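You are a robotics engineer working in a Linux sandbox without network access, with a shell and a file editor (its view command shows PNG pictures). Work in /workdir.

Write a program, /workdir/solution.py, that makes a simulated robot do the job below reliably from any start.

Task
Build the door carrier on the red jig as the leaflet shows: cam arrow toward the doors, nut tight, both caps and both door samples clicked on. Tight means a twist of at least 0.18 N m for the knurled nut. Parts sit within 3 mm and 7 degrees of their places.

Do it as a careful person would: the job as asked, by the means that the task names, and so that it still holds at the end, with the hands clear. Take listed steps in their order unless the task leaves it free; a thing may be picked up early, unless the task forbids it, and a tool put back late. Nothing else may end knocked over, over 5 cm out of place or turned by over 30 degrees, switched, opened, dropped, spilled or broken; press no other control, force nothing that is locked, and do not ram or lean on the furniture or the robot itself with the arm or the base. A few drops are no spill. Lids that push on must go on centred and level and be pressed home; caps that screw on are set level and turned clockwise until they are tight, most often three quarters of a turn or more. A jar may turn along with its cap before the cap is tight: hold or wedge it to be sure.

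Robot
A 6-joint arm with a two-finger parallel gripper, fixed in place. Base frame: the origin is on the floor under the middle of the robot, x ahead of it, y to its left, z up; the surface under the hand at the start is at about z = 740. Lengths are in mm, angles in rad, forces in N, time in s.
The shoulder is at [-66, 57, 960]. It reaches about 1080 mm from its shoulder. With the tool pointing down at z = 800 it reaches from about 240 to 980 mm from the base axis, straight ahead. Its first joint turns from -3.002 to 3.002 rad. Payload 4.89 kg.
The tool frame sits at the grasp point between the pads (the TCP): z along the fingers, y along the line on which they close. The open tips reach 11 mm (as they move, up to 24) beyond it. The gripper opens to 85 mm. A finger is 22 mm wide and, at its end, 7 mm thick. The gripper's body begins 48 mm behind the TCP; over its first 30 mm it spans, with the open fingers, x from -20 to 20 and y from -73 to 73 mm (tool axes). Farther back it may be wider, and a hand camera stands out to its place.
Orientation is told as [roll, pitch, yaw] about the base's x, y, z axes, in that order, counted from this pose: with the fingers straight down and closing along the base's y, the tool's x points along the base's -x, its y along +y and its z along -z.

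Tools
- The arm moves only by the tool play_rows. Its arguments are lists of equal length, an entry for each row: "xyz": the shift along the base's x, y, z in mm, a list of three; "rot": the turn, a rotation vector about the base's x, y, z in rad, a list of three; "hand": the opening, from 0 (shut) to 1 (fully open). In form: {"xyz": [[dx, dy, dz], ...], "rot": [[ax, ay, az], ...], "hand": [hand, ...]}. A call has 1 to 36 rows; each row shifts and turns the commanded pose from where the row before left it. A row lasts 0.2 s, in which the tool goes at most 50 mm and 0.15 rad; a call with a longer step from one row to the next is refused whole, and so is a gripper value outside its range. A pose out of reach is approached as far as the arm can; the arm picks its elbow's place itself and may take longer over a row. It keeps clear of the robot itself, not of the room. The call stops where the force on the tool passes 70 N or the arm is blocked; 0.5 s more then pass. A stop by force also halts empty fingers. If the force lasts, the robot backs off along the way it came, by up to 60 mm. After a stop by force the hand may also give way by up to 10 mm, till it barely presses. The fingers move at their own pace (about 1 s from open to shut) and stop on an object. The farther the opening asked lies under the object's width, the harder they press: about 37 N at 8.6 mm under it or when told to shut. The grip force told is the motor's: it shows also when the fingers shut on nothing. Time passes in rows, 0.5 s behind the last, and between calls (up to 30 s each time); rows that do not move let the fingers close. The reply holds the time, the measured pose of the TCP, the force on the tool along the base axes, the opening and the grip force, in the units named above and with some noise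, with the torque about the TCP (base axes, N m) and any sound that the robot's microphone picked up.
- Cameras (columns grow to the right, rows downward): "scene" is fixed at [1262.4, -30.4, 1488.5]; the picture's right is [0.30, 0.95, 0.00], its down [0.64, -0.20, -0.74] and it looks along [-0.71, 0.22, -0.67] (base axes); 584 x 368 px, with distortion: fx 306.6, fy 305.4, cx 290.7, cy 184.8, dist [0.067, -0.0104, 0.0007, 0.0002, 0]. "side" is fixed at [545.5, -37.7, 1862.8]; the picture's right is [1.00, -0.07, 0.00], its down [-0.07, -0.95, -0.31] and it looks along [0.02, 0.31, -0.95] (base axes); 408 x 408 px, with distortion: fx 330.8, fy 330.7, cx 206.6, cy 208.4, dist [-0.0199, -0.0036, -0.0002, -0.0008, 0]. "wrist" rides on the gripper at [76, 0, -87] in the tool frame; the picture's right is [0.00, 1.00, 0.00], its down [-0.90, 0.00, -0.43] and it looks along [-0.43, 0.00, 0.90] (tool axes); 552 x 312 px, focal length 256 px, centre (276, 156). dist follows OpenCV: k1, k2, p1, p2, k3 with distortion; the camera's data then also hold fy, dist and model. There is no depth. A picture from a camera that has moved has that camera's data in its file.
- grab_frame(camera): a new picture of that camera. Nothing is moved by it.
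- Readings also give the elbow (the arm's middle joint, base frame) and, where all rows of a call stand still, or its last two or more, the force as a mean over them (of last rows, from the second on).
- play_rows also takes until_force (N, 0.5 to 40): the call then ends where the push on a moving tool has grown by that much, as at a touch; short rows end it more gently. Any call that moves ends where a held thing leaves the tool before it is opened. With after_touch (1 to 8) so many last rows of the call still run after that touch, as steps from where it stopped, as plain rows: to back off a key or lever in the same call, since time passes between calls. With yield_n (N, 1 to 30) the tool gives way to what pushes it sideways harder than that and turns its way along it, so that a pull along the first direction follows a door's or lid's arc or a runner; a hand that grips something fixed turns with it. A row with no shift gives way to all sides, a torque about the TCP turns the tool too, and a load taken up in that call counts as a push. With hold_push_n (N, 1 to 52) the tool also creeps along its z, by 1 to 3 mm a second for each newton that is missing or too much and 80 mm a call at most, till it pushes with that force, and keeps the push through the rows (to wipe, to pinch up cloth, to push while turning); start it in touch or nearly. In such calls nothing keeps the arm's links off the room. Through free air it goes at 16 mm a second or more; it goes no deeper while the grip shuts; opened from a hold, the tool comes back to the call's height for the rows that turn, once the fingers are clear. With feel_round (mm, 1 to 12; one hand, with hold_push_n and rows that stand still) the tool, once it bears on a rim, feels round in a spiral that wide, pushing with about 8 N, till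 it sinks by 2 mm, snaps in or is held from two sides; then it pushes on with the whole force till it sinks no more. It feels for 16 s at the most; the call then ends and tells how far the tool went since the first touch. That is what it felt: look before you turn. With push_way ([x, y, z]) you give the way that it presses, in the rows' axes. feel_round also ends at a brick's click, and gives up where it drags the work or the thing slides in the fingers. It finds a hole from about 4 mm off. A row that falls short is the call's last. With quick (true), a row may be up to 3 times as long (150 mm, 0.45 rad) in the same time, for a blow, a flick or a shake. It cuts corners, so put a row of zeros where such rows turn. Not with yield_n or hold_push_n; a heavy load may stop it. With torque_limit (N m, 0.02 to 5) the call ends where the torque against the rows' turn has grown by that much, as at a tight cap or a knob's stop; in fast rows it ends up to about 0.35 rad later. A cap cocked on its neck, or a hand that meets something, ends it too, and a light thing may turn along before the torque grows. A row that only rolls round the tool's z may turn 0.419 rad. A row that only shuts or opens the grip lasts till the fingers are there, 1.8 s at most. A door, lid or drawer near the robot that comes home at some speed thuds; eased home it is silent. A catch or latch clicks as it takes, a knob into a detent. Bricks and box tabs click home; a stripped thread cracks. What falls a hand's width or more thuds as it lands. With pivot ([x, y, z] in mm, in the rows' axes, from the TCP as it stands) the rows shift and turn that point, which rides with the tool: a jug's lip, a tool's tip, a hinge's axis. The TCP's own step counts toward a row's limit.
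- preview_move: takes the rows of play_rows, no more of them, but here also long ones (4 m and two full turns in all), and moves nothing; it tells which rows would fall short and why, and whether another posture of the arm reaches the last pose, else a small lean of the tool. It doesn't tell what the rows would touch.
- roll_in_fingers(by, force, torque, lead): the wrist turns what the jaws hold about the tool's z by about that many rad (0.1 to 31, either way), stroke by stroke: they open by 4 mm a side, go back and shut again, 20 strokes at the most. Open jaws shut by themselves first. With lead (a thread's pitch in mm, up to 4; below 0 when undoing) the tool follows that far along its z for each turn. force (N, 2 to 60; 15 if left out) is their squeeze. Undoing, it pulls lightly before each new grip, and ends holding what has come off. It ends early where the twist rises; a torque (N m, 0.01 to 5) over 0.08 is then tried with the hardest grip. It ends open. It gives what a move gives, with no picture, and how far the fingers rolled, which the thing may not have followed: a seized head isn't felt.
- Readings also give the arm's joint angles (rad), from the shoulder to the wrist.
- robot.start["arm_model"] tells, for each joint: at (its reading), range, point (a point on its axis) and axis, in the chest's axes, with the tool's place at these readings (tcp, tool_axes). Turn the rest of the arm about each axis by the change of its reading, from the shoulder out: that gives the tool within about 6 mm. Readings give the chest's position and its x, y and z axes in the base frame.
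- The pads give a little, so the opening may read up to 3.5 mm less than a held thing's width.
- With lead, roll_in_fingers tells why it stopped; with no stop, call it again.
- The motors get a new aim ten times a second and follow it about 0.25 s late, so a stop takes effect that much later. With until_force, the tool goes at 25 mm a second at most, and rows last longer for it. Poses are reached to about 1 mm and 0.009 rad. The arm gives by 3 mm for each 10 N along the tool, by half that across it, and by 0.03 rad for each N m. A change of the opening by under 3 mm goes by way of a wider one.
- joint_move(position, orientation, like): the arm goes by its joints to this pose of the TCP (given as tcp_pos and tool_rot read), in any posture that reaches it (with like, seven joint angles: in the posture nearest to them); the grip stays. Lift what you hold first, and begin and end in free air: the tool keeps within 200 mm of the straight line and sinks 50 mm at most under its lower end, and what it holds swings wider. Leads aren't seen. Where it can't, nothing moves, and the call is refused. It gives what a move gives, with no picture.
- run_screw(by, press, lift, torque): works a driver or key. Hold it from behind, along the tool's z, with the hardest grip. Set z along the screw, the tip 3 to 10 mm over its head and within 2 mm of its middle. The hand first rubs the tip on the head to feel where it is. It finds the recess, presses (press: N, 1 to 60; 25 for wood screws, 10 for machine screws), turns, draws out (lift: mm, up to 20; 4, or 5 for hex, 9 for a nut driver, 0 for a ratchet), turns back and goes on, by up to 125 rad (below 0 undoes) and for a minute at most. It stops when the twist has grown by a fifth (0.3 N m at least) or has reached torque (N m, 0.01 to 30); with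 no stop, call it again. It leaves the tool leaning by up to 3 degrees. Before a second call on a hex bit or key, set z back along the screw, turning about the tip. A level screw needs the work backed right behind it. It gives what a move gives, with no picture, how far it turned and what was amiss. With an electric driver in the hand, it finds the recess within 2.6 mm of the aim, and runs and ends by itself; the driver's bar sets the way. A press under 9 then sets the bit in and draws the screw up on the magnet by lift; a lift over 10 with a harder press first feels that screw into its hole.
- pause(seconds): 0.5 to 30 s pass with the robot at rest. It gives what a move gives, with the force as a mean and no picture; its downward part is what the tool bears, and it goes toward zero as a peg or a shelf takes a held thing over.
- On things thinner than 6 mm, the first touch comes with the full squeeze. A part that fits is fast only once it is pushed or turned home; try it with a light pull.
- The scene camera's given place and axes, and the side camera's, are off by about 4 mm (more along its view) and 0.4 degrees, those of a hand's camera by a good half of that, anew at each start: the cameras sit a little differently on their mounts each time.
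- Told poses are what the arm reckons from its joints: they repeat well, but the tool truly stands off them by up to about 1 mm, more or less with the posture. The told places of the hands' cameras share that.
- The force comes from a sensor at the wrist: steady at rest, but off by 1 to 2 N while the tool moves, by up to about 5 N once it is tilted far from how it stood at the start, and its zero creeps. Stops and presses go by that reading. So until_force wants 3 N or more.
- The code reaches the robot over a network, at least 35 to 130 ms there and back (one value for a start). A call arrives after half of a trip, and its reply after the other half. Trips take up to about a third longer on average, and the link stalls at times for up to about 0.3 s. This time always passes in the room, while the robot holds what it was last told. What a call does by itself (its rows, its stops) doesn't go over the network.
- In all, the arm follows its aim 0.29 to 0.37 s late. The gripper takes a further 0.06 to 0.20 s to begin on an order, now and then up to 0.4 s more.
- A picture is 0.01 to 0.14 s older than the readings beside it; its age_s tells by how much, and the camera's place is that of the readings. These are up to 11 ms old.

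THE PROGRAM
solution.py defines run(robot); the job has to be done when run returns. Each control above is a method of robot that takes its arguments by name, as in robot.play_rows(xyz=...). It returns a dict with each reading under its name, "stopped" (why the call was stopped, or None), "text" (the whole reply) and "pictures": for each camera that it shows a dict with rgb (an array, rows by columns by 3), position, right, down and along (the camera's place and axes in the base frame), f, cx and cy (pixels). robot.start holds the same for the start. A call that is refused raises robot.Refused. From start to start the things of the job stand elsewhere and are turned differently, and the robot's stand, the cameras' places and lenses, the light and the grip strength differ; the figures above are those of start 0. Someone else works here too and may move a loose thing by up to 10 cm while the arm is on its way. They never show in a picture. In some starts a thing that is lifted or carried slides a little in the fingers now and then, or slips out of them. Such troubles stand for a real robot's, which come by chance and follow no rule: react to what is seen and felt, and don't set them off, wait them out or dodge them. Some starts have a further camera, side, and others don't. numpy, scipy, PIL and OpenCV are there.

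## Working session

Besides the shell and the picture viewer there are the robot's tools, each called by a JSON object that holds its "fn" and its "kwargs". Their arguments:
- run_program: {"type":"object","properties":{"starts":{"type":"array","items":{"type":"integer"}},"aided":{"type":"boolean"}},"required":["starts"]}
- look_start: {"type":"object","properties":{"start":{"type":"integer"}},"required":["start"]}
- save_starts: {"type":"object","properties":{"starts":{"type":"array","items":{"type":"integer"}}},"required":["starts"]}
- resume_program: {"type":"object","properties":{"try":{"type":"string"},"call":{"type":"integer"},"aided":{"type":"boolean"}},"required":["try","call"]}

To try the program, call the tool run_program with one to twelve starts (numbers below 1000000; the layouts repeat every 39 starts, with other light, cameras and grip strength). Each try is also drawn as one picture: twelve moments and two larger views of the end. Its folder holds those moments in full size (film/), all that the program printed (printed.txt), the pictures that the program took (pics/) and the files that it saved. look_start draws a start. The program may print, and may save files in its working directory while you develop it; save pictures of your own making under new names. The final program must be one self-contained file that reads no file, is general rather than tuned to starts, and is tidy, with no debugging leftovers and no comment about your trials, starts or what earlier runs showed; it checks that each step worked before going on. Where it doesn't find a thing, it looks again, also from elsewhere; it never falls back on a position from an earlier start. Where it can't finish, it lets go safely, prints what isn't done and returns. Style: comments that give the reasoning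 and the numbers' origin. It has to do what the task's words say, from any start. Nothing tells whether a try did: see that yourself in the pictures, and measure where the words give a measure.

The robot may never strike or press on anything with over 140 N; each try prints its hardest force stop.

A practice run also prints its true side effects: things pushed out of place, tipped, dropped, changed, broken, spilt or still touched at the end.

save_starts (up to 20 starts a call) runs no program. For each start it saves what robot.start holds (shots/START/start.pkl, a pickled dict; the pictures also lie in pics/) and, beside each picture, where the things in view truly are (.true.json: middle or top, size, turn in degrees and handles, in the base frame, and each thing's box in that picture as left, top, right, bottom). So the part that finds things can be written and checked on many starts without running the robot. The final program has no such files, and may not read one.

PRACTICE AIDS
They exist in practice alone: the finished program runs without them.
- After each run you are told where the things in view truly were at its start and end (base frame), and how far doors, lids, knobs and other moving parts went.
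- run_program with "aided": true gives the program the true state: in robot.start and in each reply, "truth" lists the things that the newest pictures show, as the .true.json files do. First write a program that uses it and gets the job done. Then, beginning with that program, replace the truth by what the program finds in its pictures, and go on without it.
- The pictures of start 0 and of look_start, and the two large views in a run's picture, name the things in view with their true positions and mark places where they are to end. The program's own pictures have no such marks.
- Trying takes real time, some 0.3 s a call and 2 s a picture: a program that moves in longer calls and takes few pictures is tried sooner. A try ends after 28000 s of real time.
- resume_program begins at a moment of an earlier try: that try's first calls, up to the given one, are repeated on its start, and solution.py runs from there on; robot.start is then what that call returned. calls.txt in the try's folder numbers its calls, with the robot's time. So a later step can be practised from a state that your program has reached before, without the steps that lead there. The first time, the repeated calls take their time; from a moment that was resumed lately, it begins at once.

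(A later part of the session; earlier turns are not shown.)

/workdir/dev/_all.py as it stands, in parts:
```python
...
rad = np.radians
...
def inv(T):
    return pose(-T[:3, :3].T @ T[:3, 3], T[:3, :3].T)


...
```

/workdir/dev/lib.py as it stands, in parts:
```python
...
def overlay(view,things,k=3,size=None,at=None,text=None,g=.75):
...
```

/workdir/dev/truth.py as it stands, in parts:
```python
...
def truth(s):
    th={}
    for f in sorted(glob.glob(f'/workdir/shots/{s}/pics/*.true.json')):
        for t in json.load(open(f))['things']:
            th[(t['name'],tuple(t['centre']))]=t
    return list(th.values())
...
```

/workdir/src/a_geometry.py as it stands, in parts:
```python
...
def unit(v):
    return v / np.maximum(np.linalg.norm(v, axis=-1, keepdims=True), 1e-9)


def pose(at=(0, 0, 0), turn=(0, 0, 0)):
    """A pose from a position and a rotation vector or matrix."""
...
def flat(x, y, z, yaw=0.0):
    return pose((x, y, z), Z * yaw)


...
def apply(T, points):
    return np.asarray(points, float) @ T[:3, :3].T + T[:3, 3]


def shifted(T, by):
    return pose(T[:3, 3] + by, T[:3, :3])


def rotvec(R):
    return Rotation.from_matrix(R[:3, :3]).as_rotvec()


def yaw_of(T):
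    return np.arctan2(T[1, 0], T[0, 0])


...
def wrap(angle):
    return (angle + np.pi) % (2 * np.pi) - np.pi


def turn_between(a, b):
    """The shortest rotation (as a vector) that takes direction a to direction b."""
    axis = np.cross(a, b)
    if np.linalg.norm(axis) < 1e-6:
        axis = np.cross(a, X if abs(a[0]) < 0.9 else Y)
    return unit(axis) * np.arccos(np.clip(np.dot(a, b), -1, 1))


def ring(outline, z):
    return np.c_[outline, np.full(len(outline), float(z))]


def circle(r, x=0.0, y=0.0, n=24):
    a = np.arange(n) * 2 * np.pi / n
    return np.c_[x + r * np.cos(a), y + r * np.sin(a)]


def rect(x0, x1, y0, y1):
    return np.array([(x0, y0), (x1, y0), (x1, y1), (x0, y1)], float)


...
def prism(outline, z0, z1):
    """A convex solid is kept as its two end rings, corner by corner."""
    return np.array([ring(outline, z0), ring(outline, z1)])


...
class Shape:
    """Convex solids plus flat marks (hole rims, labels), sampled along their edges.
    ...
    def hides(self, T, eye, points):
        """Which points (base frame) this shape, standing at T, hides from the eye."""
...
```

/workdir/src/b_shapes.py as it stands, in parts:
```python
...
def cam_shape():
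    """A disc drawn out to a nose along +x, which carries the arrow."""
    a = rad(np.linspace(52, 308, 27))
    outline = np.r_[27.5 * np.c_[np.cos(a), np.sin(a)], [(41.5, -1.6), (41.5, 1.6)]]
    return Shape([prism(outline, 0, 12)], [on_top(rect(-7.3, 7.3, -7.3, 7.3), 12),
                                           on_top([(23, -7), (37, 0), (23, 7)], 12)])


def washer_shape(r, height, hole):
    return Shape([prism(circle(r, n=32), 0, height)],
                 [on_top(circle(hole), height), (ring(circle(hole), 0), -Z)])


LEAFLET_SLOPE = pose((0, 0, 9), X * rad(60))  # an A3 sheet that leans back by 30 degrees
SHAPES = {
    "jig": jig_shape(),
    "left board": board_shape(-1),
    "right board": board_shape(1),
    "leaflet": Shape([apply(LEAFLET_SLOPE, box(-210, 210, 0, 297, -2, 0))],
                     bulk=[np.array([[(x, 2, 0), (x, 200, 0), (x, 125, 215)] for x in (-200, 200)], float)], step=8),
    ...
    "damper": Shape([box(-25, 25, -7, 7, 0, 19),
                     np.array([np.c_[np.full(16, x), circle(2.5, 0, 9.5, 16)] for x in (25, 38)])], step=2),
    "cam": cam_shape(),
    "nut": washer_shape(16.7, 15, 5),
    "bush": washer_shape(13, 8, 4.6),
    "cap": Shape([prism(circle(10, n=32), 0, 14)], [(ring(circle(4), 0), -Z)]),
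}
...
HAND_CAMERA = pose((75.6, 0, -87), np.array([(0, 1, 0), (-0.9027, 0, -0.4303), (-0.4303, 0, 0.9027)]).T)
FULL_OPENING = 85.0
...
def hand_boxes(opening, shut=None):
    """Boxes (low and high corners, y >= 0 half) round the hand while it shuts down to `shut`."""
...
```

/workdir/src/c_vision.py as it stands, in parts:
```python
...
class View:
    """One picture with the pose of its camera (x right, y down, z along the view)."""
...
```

View /workdir/v/a.png

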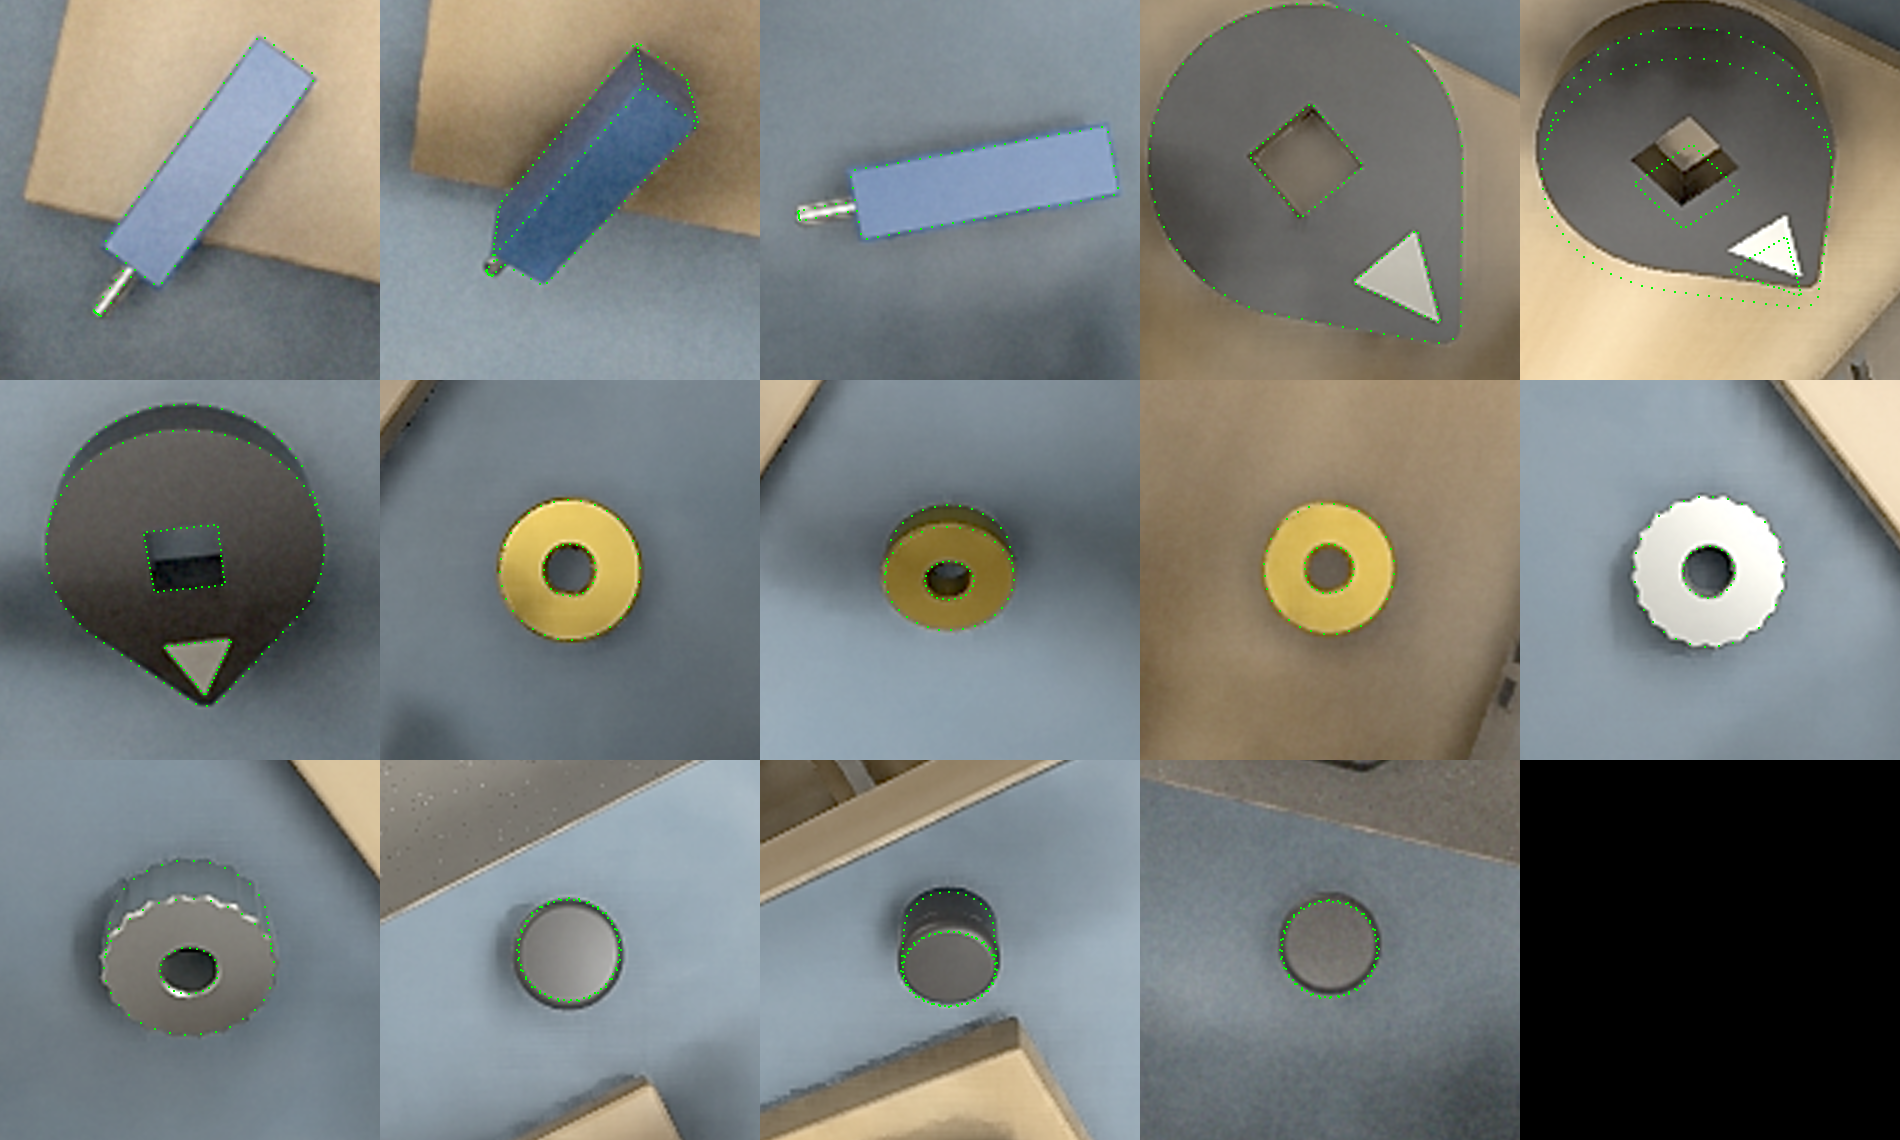

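```bash
cd /workdir/src; python3 - <<'E'
s=open('b_shapes.py').read()
s=s.replace("circle(2.5, 0, 9.5, 16)","circle(2.3, 0, 7, 16)").replace("rad(np.linspace(52, 308, 27))","rad(np.linspace(53.5, 306.5, 27))").replace("[(41.5, -1.6), (41.5, 1.6)]","[(40.6, -1.7), (40.6, 1.7)]")
s=s.replace("rect(-7.3, 7.3, -7.3, 7.3)","rect(-7.2, 7.2, -7.2, 7.2)").replace("[(23, -7), (37, 0), (23, 7)]","[(21.7, -7.3), (37, 0), (21.7, 7.3)]")
s=s.replace("washer_shape(16.7, 15, 5)","washer_shape(16.8, 15, 5.7)").replace("washer_shape(13, 8, 4.6)","washer_shape(13, 8, 4.8)")
s=s.replace("""Shape([prism(circle(10, n=32), 0, 14)], [(ring(circle(4), 0), -Z)])""","""Shape([prism(circle(10, n=32), 0, 13), np.array([ring(circle(10, n=32), 13), ring(circle(9, n=32), 14)])],
                 [(ring(circle(4.3), 0), -Z)])""")
open('b_shapes.py','w').write(s)
E
cat > d_motion.py <<'E'


# ======================================================================================
# The arm: what it reaches, what stands in its way, and moving it
# ======================================================================================

DOWN = np.diag([-1.0, 1.0, -1.0])  # the tool's axes at roll = pitch = yaw = 0


class Trouble(Exception):
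    """A step did not work out; whoever catches this looks again and retries, or gives up."""


class Kinematics:
    """Closed-form joint angles of this six-joint arm, in the elbow-up posture it starts in."""

    def __init__(self, start):
        model = start["arm_model"]
        p, axis = np.array(model["point"]), np.array(model["axis"])
        self.foot = np.array(start["chest position"]) + p[0]
        self.upper, self.fore = (np.linalg.norm(np.cross(b - a, axis[1])) for a, b in ((p[1], p[3]), (p[3], p[4])))
        self.offset = (p[5] - p[0]) @ axis[1]
        self.link = (p[5] - p[6]) @ axis[5]
        self.hand = (np.array(model["tcp"]) - p[5]) @ axis[6]

    def solve(self, T):
        """(reach to spare in mm, turn of the first joint, of the last, points along the wrist)."""
        wrist = T[:3, 3] - self.hand * T[:3, 2] - self.foot
        r = np.hypot(*wrist[:2])
        first = np.arctan2(wrist[1], wrist[0]) - np.arcsin(min(1.0, self.offset / r))
        out, side = np.array([np.cos(first), np.sin(first), 0]), np.array([-np.sin(first), np.cos(first), 0])
        link = unit(np.cross(T[:3, 2], side))
        bend = wrist - self.link * link
        span = np.hypot(bend @ out, bend[2])
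        last = np.arctan2(T[:3, 0] @ np.cross(link, T[:3, 2]), -T[:3, 0] @ link)
        # Stay off a stretched or folded elbow, the wrist's singular pose and the last joint's end.
        spare = min(self.upper + self.fore - 6 - span, bend @ out - 200,
                    300 * (0.9 - abs(T[:3, 2] @ side)), 300 * (2.97 - abs(last)))
        end = bend - self.offset * side
        lift = np.arctan2(bend[2], bend @ out) + np.arccos(min(1.0, span / (self.upper + self.fore)))
        elbow = self.upper * (np.cos(lift) * out + np.sin(lift) * Z)
        return spare, first, last, self.foot + np.array([wrist, bend, *np.linspace(end, elbow, 5)[:4]])

    def reaches(self, T, spare=0.0):
        return self.solve(T)[0] >= spare

    def lean_and_spin(self, T):
        """The tool's lean from straight down, and its yaw counted as the joints wind it up."""
        lean = turn_between(-Z, T[:3, 2])
        spin = yaw_of(pose(turn=-lean)[:3, :3] @ T[:3, :3] @ DOWN)
        _, first, last, _ = self.solve(T)
        return np.r_[lean, first - last + wrap(spin - first + last)]

    def between(self, A, B, step=45.0, turn=0.14):
        """Poses along the straight way from A to B that do not wind the last joint past its end."""
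        a, b = self.lean_and_spin(A), self.lean_and_spin(B)
        n = int(max(np.linalg.norm(B[:3, 3] - A[:3, 3]) / step,
                    (np.linalg.norm(b[:3] - a[:3]) + abs(b[3] - a[3])) / turn)) + 1
        poses = []
        for t in np.arange(1, n + 1) / n:
            c = a + t * (b - a)
            poses.append(pose(A[:3, 3] + t * (B[:3, 3] - A[:3, 3]),
                              (pose(turn=c[:3]) @ flat(0, 0, 0, c[3]))[:3, :3] @ DOWN))
        return poses


class Thing:
    def __init__(self, kind, T):
        self.kind, self.shape, self.T = kind, SHAPES[kind], T
        self.built = False

    @property
    def middle(self):
        return apply(self.T, self.shape.middle)


class World:
    """The things that have been found, as obstacles and as screens before the camera."""

    def __init__(self, kinematics):
        self.kinematics = kinematics
        self.table = 740.0
        self.things = []

    def all(self, *kinds):
        return [t for t in self.things if t.kind in kinds]

    def screens(self, *but):
        return [(t.shape, t.T) for t in self.things if t not in but]

    def clearance(self, T, boxes, but=(), enough=40.0):
        """The least gap (mm, `enough` at most) between the hand at T, its arm and all else."""
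        half = (boxes[:, 1] - boxes[:, 0]) / 2
        centre = boxes.mean(1)
        lowest = (T[2, 3] + centre[:, 0] * T[2, 0] + centre[:, 2] * T[2, 2] - np.abs(centre[:, 1] * T[2, 1])
                  - half @ np.abs(T[2, :3])).min()
        gap = min(enough, lowest - self.table)
        joints = self.kinematics.solve(T)[3]
        axis = T[:3, 3] - np.outer([0, 80, 160, 240], T[:3, 2])
        for thing in self.things:
            if thing in but or np.linalg.norm(np.r_[axis, joints] - thing.middle, axis=1).min() > thing.shape.radius + 190:
                continue
            points = apply(thing.T, thing.shape.skin)
            points = points[points[:, 2] > lowest - gap]
            if not len(points):
                continue
            if points[:, 2].max() > joints[:, 2].min() - 62 - gap:  # the wrist's bodies are 62 mm round
                gap = min(gap, np.linalg.norm(points[:, None] - joints, axis=2).min() - 62)
            local = apply(inv(T), points)
            local[:, 1] = np.abs(local[:, 1])
            local = local[((local > boxes[:, 0].min(0) - enough) & (local < boxes[:, 1].max(0) + enough)).all(1)]
            if len(local):
                out = np.abs(local[:, None] - centre) - half
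                gap = min(gap, (np.linalg.norm(np.maximum(out, 0), axis=2) + np.minimum(out.max(2), 0)).min())
        return gap


class Hand:
    """Sends the rows, keeps track of the commanded pose and knows what the fingers hold."""

    def __init__(self, robot, world):
        self.robot, self.world, self.kinematics = robot, world, world.kinematics
        self.mount = np.eye(4)  # correction of the hand camera's told pose
        self.held = self.grip = None  # the thing in the fingers, and its pose in the tool frame
        self._read(robot.start)
        self.aim, self.asked = self.T, min(self.opening, FULL_OPENING)

    def _read(self, reply):
        self.reply = reply
        self.T = pose(reply["tcp_pos"], Rotation.from_euler("xyz", reply["tool_rot"]).as_matrix() @ DOWN)
        self.opening, self.force = reply["opening"], np.array(reply["contact_force"])
        if self.held:
            self.held.T = self.T @ self.grip

    def call(self, control, **arguments):
        """One control of the robot after which the commanded pose is known only as measured."""
        try:
            self._read(getattr(self.robot, control)(**arguments))
        except self.robot.Refused as refusal:
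            raise Trouble(f"{control} was refused: {refusal}")
        self.aim = self.T
        return self.reply

    def play(self, poses, opening=None, **manner):
        """Go through the poses, a row each. Returns why the robot stopped early, if it did."""
        if opening is not None:
            self.asked = float(np.clip(opening, 0, FULL_OPENING))
        for k in range(0, len(poses), 36):
            chain = [self.aim, *poses[k:k + 36]]
            self.call("play_rows", xyz=[(b[:3, 3] - a[:3, 3]).tolist() for a, b in zip(chain, chain[1:])],
                      rot=[rotvec(b[:3, :3] @ a[:3, :3].T).tolist() for a, b in zip(chain, chain[1:])],
                      hand=[self.asked / FULL_OPENING] * (len(chain) - 1), **manner)
            if self.reply["stopped"]:
                return self.reply["stopped"]
            if not set(manner) - {"until_force"} and np.linalg.norm(self.T[:3, 3] - chain[-1][:3, 3]) < 15:
                self.aim = chain[-1]
        return None

    def line(self, T, step=45.0, opening=None, **manner):
        return self.play(self.kinematics.between(self.aim, T, step), opening, **manner)

    def set_opening(self, opening):
        self.play([self.aim], opening)

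    def boxes(self, opening=None):
        """The hand's boxes, and those round the solids of what it holds."""
        boxes = list(hand_boxes(self.opening if opening is None else max(opening, self.opening),
                                self.opening if opening is None else min(opening, self.opening)))
        for solid in self.held.shape.solids if self.held else ():
            p = apply(self.grip, solid.reshape(-1, 3))
            boxes.append([(p[:, 0].min(), -9, p[:, 2].min()), (p[:, 0].max(), np.abs(p[:, 1]).max(), p[:, 2].max())])
        return np.array(boxes)

    def gap(self, T, opening=None, enough=40.0):
        return self.world.clearance(T, self.boxes(opening), [self.held], enough)

    def raised(self, T, z):
        """T lifted to a height, and drawn toward the robot as far as the reach asks for."""
        up = shifted(T, Z * max(0.0, z - T[2, 3]))
        inward = unit((self.kinematics.foot - T[:3, 3]) * (1, 1, 0))
        for _ in range(15):
            if self.kinematics.reaches(up, 5):
                break
            up = shifted(up, inward * 15)
        return up

    def route(self, goal, opening=None):
        """Corners of the lowest way to the goal that keeps 20 mm clear (less close to its ends)."""
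        start, boxes = self.aim, self.boxes(opening)
        ends = [(T[:3, 3], self.gap(T, opening)) for T in (start, goal)]

        def free(A, B):
            for T in self.kinematics.between(A, B, 15, 0.2):
                need = min(20.0, *(gap - 3 + 0.15 * np.linalg.norm(T[:3, 3] - at) for at, gap in ends))
                if not self.kinematics.reaches(T, -4) or self.world.clearance(T, boxes, [self.held], 21) < need:
                    return False
            return True

        if free(start, goal):
            return [goal]
        lowest = max(start[2, 3], goal[2, 3])
        for z in [lowest] + [z for z in self.world.table + np.arange(140, 440, 45) if z > lowest + 15]:
            a, b = self.raised(start, z), self.raised(goal, z)
            if not (free(start, a) and free(b, goal)):
                continue
            if free(a, b):
                return [a, b, goal]
            # Round what stands between (or round the robot's own foot), on a circle of easy reach.
            half = self.kinematics.between(a, b, 1e4, 0.1)
            middle = half[len(half) // 2]
            radial = (middle[:3, 3] - self.kinematics.foot) * (1, 1, 0)
            via = shifted(middle, unit(radial) * 520 - radial)
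            if free(a, via) and free(via, b):
                return [a, via, b, goal]
        raise Trouble("no free way for the hand")

    def go(self, goal, opening=None):
        """Travel through free air. The arm lags by 0.3 s, so it rests a row at each corner."""
        poses, last = [], self.aim
        for corner in self.route(goal, opening):
            if not np.allclose(corner, last, atol=1e-6):
                poses += self.kinematics.between(last, corner, 35 if self.held else 48) + [corner]
                last = corner
        if self.play(poses or [goal], opening):
            raise Trouble(f"the hand was stopped on its way: {self.reply['stopped']}")

    def picture(self):
        picture = self.robot.grab_frame(camera="wrist")["pictures"]["wrist"]
        return View(picture, self.mount, self.opening)

    def stance(self, target, heading, tilt, distance):
        """The tool pose whose camera looks at the target, `tilt` from straight down."""
        camera = flat(*target, heading) @ pose(turn=-Y * tilt) @ pose(Z * distance, np.array([Y, X, -Z]).T)
        return camera @ inv(HAND_CAMERA)

    def look_at(self, target, distance, tilt=rad(20), heading=None, subject=None, unlike=()):
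        """Take a picture from the handiest free pose near the wished one that shows the target.

        With `unlike` (earlier views) the line of sight differs from theirs by 25 degrees or more.
        """
        target = np.asarray(target, float)
        now = self.kinematics.lean_and_spin(self.aim)[3]
        heading = now if heading is None else heading
        probes = target + [(0, 0, 0)]
        if subject is not None:
            top = apply(subject.T, subject.shape.corners)
            probes = top[np.linspace(0, len(top) - 1, 16).astype(int)]
        screens = self.world.screens(subject, self.held)
        options = []
        for turn, t, far in itertools.product(rad(np.arange(-180, 180, 22.5)), rad([0, 12, 25, 38, 50, 62]),
                                              (1.0, 1.2, 1.5, 1.9)):
            options.append((abs(turn) * 0.5 + abs(t - tilt) * 2 + (far - 1) * 2.5, heading + turn, t, far * distance))
        best = None
        for cost, *how in sorted(options):
            if best is not None and cost > best[0]:
                break
            T = self.stance(target, *how)
            eye = apply(T, HAND_CAMERA[:3, 3])
            if any(unit(eye - target) @ unit(v.eye - target) > np.cos(rad(25)) for v in unlike):
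                continue
            if not self.kinematics.reaches(T, 5) or self.gap(T, enough=19) < 18:
                continue
            cost += 6 * np.any([shape.hides(at, eye, probes) for shape, at in screens] or [[False]], axis=0).mean()
            if best is None or cost < best[0]:
                best = cost, T
        if best is None:
            raise Trouble("no pose to look from")
        self.go(best[1])
        return self.picture()
E
cd ../dev; cat > aid.py <<'E'
"""development only: truth as Things, and a recording wrapper round the robot"""
from lib import *
import pickle,time,zlib,traceback
KIND={'carrier jig':'jig','carrier arm':'arm','pivot bush':'bush','left door holder':'left holder','right door holder':'right holder','pivot cap':'cap','door sample':'door','knurled nut':'nut','damper':'damper','cam':'cam','leaflet':'leaflet'}
def thing_of(t):
    k=KIND.get(t['name'])
    if not k: return None
    sh=SHAPES[k];yaw=rad(t['yaw']+{'left holder':-90,'right holder':-90,'cam':-90}.get(k,0))
    return Thing(k,flat(*t['centre'],yaw)@flat(*-sh.middle))
def true_things(T):
    out=[x for x in map(thing_of,T) if x]
    for x in list(out):
        if 'holder' in x.kind:
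            s=1 if x.kind[0]=='r' else -1
            out.append(Thing(x.kind.split()[0]+' board',x.T@inv(flat(69*s,-125,12,rad(90)))))
    return out
class Rec:
    def __init__(s,robot):
        s._r=robot;s.start=robot.start;s.Refused=robot.Refused;s.f=open('rec.pkl','wb');s._log('start',{},robot.start);s.n=0
    def _log(s,name,k,r):
        r=dict(r)
        if r.get('pictures'): r['pictures']={c:{**p,'rgb':cv2.imencode('.png',p['rgb'])[1]} for c,p in r['pictures'].items()}
        pickle.dump((name,k,r),s.f);s.f.flush()
    def __getattr__(s,name):
        def f(**k):
            r=getattr(s._r,name)(**k);s.n+=1;s._log(name,k,r);return r
        return f
def load(path):
    out=[]
    with open(path+'/rec.pkl','rb') as f:
        while 1:
            try: n,k,r=pickle.load(f)
            except (EOFError,pickle.UnpicklingError): return out
            for p in (r.get('pictures') or {}).values(): p['rgb']=cv2.imdecode(p['rgb'],1)
            out.append((n,k,r))
E
cat > t2.py <<'E'
from aid import *; import truth
st=truth.start(0);K=Kinematics(st);print(vars(K))
log=pickle.load(open('../runs/004_start0/log.pkl','rb'))
for l in log[::6]:
    r=l[6];T=pose(r['tcp_pos'],Rotation.from_euler('xyz',r['tool_rot']).as_matrix()@DOWN);s=K.solve(T);print(np.array(s[:3]),r['joint angles'],K.lean_and_spin(T))
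th=true_things(truth.truth(0))+[thing_of(dict(name='leaflet',centre=[763,580,873],yaw=-44))]
print(th[-1].T[:3,3],apply(th[-1].T@LEAFLET_SLOPE,[(-210,297,0),(210,297,0),(210,0,0),(-210,0,0)]))
print({k:(len(s.points),len(s.skin)) for k,s in SHAPES.items()})
cv2.imwrite('../v/a.png',np.hstack([overlay(View(st['pictures']['scene']),[(t.shape,t.T) for t in th],3)[280:1030,600:1500],overlay(View(st['pictures']['side']),[(t.shape,t.T) for t in th],3)[230:980,200:1030]]))
E
time python3 t2.py
```

```text
{'foot': array([ 60. ,  -0.1, 960. ]), 'upper': np.float64(424.9917130984032), 'fore': np.float64(391.94381865612075), 'offset': np.float64(133.95453), 'link': np.float64(100.04476999999997), 'hand': np.float64(242.03559)}
[129.49   0.46  -0.31] [0.459, 0.525, 0.0, 1.169, 1.44, 1.658, -0.316] [-0.19  0.19  0.    0.79]
[190.02   0.46  -1.9 ] [0.459, 0.564, 0.0, 1.415, 1.981, 1.583, -1.897] [-0.01 -0.01  0.    2.36]
[80.1   0.44  2.7 ] [0.436, 0.508, 0.0, 1.52, 2.115, 1.534, 2.704] [ 0.07 -0.06  0.   -2.27]
[199.95  -0.21   0.53] [-0.209, 0.593, 0.0, 1.597, 1.812, 1.335, 0.532] [ 0.31  0.31 -0.   -0.79]
[142.11  -0.11  -2.5 ] [-0.11, 0.642, 0.0, 1.349, 1.721, 1.365, -2.498] [ 0.23  0.24 -0.    2.36]
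[93.06 -0.28 -2.66] [-0.276, 0.775, 0.0, 1.293, 1.77, 1.403, -2.66] [ 0.24  0.24 -0.    2.36]
[141.22   0.13   0.88] [0.126, 0.778, 0.0, 1.22, 2.217, 1.838, 0.88] [-0.24 -0.24  0.   -0.78]
[18.68 -0.05 -2.44] [-0.054, 1.096, 0.0, 0.496, 1.332, 1.347, -2.442] [ 0.24  0.24 -0.    2.36]
[693.53 508.07 739.9 ] [[ 645.63  760.77 1006.1 ]
 [ 947.75  469.01 1006.1 ]
 [ 844.6   362.19  748.9 ]
 [ 542.47  653.94  748.9 ]]
{'jig': (1728, 9383), 'left board': (380, 7984), 'right board': (380, 7984), 'leaflet': (360, 19551), 'arm': (712, 1359), 'left holder': (1358, 708), 'right holder': (1358, 708), 'door': (496, 1690), 'damper': (280, 194), 'cam': (391, 486), 'nut': (304, 224), 'bush': (208, 120), 'cap': (280, 196)}
real	0m1.333s
user	0m1.212s
sys	0m0.147s
```

View /workdir/v/a.png

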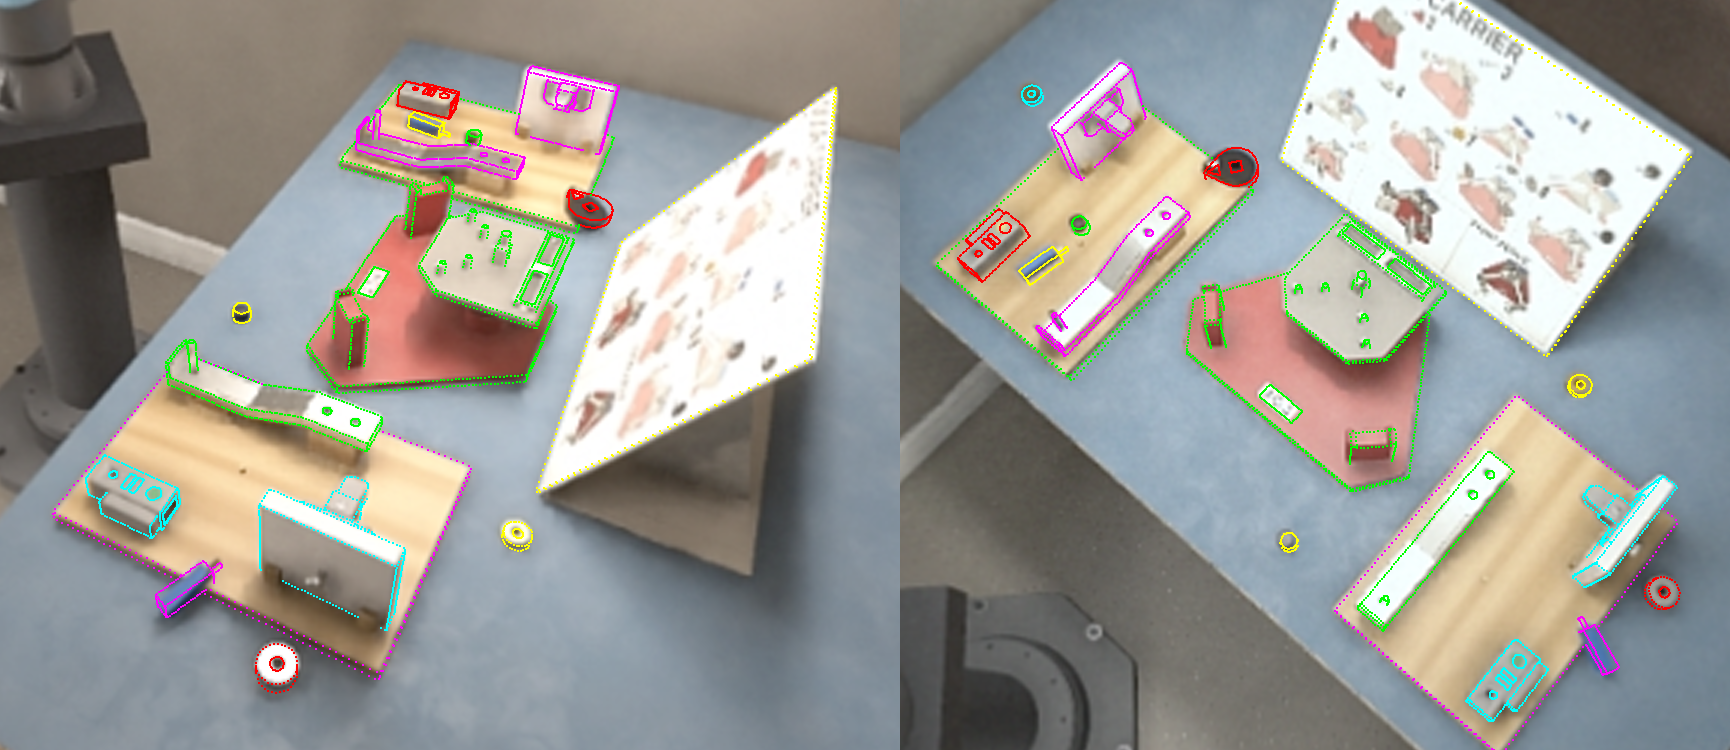

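```bash
cd /workdir; ls; ls src dev runs; wc -l src/*.py dev/*.py; cat src/a_geometry.py
```

```text
dev
pics
runs
shots
solution.py
src
start0
v
dev:
__pycache__
_all.py
aid.py
base.py
dims.py
fitjig.py
fitparts.py
fitsmall.py
geo.py
lib.py
mount0.pkl
show.py
t1.py
t2.py
truth.py

runs:
003_start0
004_start0
005_start27
005_start3
005_start37
006_start7

src:
a_geometry.py
b_shapes.py
c_vision.py
d_motion.py
  206 src/a_geometry.py
  153 src/b_shapes.py
  195 src/c_vision.py
  269 src/d_motion.py
  823 dev/_all.py
   35 dev/aid.py
   56 dev/base.py
   42 dev/dims.py
   28 dev/fitjig.py
   36 dev/fitparts.py
   22 dev/fitsmall.py
   19 dev/geo.py
   25 dev/lib.py
   13 dev/show.py
   42 dev/t1.py
    9 dev/t2.py
    9 dev/truth.py
 1982 total
import functools
import itertools

import cv2
import numpy as np
from scipy import ndimage
from scipy.spatial.transform import Rotation

cv2.setNumThreads(1)


# ======================================================================================
# Poses (4 x 4 matrices, mm) and shapes
# ======================================================================================

X, Y, Z = np.eye(3)
rad = np.radians


def unit(v):
    return v / np.maximum(np.linalg.norm(v, axis=-1, keepdims=True), 1e-9)


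def pose(at=(0, 0, 0), turn=(0, 0, 0)):
    """A pose from a position and a rotation vector or matrix."""
    T = np.eye(4)
    turn = np.asarray(turn, float)
    T[:3, :3] = turn if turn.ndim == 2 else cv2.Rodrigues(turn)[0]
    T[:3, 3] = at
    return T


def flat(x, y, z, yaw=0.0):
    return pose((x, y, z), Z * yaw)


def inv(T):
    return pose(-T[:3, :3].T @ T[:3, 3], T[:3, :3].T)


def apply(T, points):
    return np.asarray(points, float) @ T[:3, :3].T + T[:3, 3]


def shifted(T, by):
    return pose(T[:3, 3] + by, T[:3, :3])


def rotvec(R):
    return Rotation.from_matrix(R[:3, :3]).as_rotvec()


def yaw_of(T):
    return np.arctan2(T[1, 0], T[0, 0])


def tilt_of(T):
    return np.arccos(np.clip(T[2, 2], -1, 1))


def wrap(angle):
    return (angle + np.pi) % (2 * np.pi) - np.pi


def turn_between(a, b):
    """The shortest rotation (as a vector) that takes direction a to direction b."""
    axis = np.cross(a, b)
    if np.linalg.norm(axis) < 1e-6:
        axis = np.cross(a, X if abs(a[0]) < 0.9 else Y)
    return unit(axis) * np.arccos(np.clip(np.dot(a, b), -1, 1))


def ring(outline, z):
    return np.c_[outline, np.full(len(outline), float(z))]


def circle(r, x=0.0, y=0.0, n=24):
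    a = np.arange(n) * 2 * np.pi / n
    return np.c_[x + r * np.cos(a), y + r * np.sin(a)]


def rect(x0, x1, y0, y1):
    return np.array([(x0, y0), (x1, y0), (x1, y1), (x0, y1)], float)


def mirrored(right_half):
    half = np.array(right_half, float)
    return np.r_[half, half[::-1] * (-1, 1)]


def prism(outline, z0, z1):
    """A convex solid is kept as its two end rings, corner by corner."""
    return np.array([ring(outline, z0), ring(outline, z1)])


def box(x0, x1, y0, y1, z0, z1):
    return prism(rect(x0, x1, y0, y1), z0, z1)


def faces(solid):
    """Outward normals and offsets of a solid's side faces, then of its two ends."""
    low, high = solid
    middle = solid.mean(axis=(0, 1))
    side = np.cross(np.roll(high, -1, 0) - low, high - np.roll(low, -1, 0))
    end = np.cross(low - low.mean(0), np.roll(low, -1, 0) - low.mean(0)).sum(0)
    normals = unit(np.r_[side, [end, end]])
    points = np.r_[low, [low[0], high[0]]]
    normals *= np.sign(((points - middle) * normals).sum(1))[:, None]
    return normals, (normals * points).sum(1)


def hidden(eye, points, normals, offsets):
    """Which points a convex solid hides from the eye (clipping of the lines of sight)."""
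    room = offsets - 0.15 - points @ normals.T
    rate = (eye - points) @ normals.T
    t = room / np.where(np.abs(rate) < 1e-9, 1e-9, rate)
    enter = np.where(rate < 0, t, 0).max(1)
    leave = np.where(rate >= 0, t, 1).min(1)
    return enter < leave


class Shape:
    """Convex solids plus flat marks (hole rims, labels), sampled along their edges.

    Solids in `bulk` hide things and stand in the way, but their edges are not matched.
    A mark is (closed outline, normal of the face it lies on).
    """

    def __init__(self, solids, marks=(), bulk=(), step=2.5):
        self.solids = list(solids) + list(bulk)
        self.faces = [faces(s) for s in self.solids]
        self.corners = np.concatenate([s.reshape(-1, 3) for s in self.solids])
        self.middle = (self.corners.min(0) + self.corners.max(0)) / 2
        self.radius = np.linalg.norm(self.corners - self.middle, axis=1).max()
        rows = [np.zeros((0, 12))]
        for k, (low, high) in enumerate(solids):
            normals, n, edges = self.faces[k][0], len(low), []
            for i in range(n):
                j = (i + 1) % n
                edges += [(low[i], low[j], normals[i], normals[n]),
                          (high[i], high[j], normals[i], normals[n + 1]),
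                          (low[j], high[j], normals[i], normals[j])]
            samples = self._sample(edges, step)
            for other, (normals, offsets) in enumerate(self.faces):
                if other != k:  # a joint between two solids shows no edge
                    samples = samples[(samples[:, :3] @ normals.T - offsets).max(1) > 0.3]
            rows.append(samples)
        unmarked = sum(map(len, rows))
        for outline, normal in marks:
            edges = [(a, b, normal, normal) for a, b in zip(outline, np.roll(outline, -1, 0))]
            rows.append(self._sample(edges, step / 2))
        self.points, self.along, self.side_a, self.side_b = np.split(np.concatenate(rows), 4, axis=1)
        self.marked = np.arange(len(self.points)) >= unmarked
        # Facets of a round side show an edge only where they form the outline.
        self.smooth = ((self.side_a * self.side_b).sum(1) > 0.9) & ~self.marked

    def skin(self):
        return np.concatenate([self._skin(s) for s in self.solids])

    @staticmethod
    def _sample(edges, step):
        rows = []
        for a, b, side_a, side_b in edges:
            n = max(1, round(np.linalg.norm(b - a) / step))
            points = a + np.outer((np.arange(n) + 0.5) / n, b - a)
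            rows.append(np.c_[points, np.tile(np.r_[unit(b - a), side_a, side_b], (n, 1))])
        return np.concatenate(rows)

    @staticmethod
    def _skin(solid, step=6.0):
        """Points on the surface, close enough that no finger fits between them."""
        low, high = solid
        lines = []
        for t in np.linspace(0, 1, int(np.linalg.norm(high - low, axis=1).max() / step) + 2):
            loop = low + t * (high - low)
            middle = loop.mean(0)
            inward = int(np.linalg.norm(loop - middle, axis=1).max() / step) + 1 if t in (0, 1) else 1
            for k in range(inward):
                a = loop + (middle - loop) * k / inward
                for p, q in zip(a, np.roll(a, -1, 0)):
                    lines.append(np.linspace(p, q, int(np.linalg.norm(q - p) / step) + 1, endpoint=False))
        points = np.concatenate(lines)
        return points[np.unique(np.round(points / 3), axis=0, return_index=True)[1]]

    def hides(self, T, eye, points):
        """Which points (base frame) this shape, standing at T, hides from the eye."""
        back = inv(T)
        eye, points = apply(back, eye), apply(back, points)
        sight = unit(points - eye)
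        near = np.flatnonzero(np.linalg.norm(np.cross(self.middle - eye, sight), axis=1) < self.radius)
        out = np.zeros(len(points), bool)
        for normals, offsets in self.faces if len(near) else ():
            out[near] |= hidden(eye, points[near], normals, offsets)
        return out

    def visible(self, T, eye):
        """Indices of the edge samples that can show from the eye."""
        sight = unit(apply(inv(T), eye) - self.points)
        a, b = (sight * self.side_a).sum(1), (sight * self.side_b).sum(1)
        index = np.flatnonzero(np.where(self.smooth, a * b < 0, np.maximum(a, b) > 0.05))
        return index[~self.hides(T, eye, apply(T, self.points[index]))]

    def depth_inside(self, points):
        """How deep points (own frame) lie inside the shape; below zero they are outside."""
        return np.max([(offsets - points @ normals.T).min(1) for normals, offsets in self.faces], axis=0)
```

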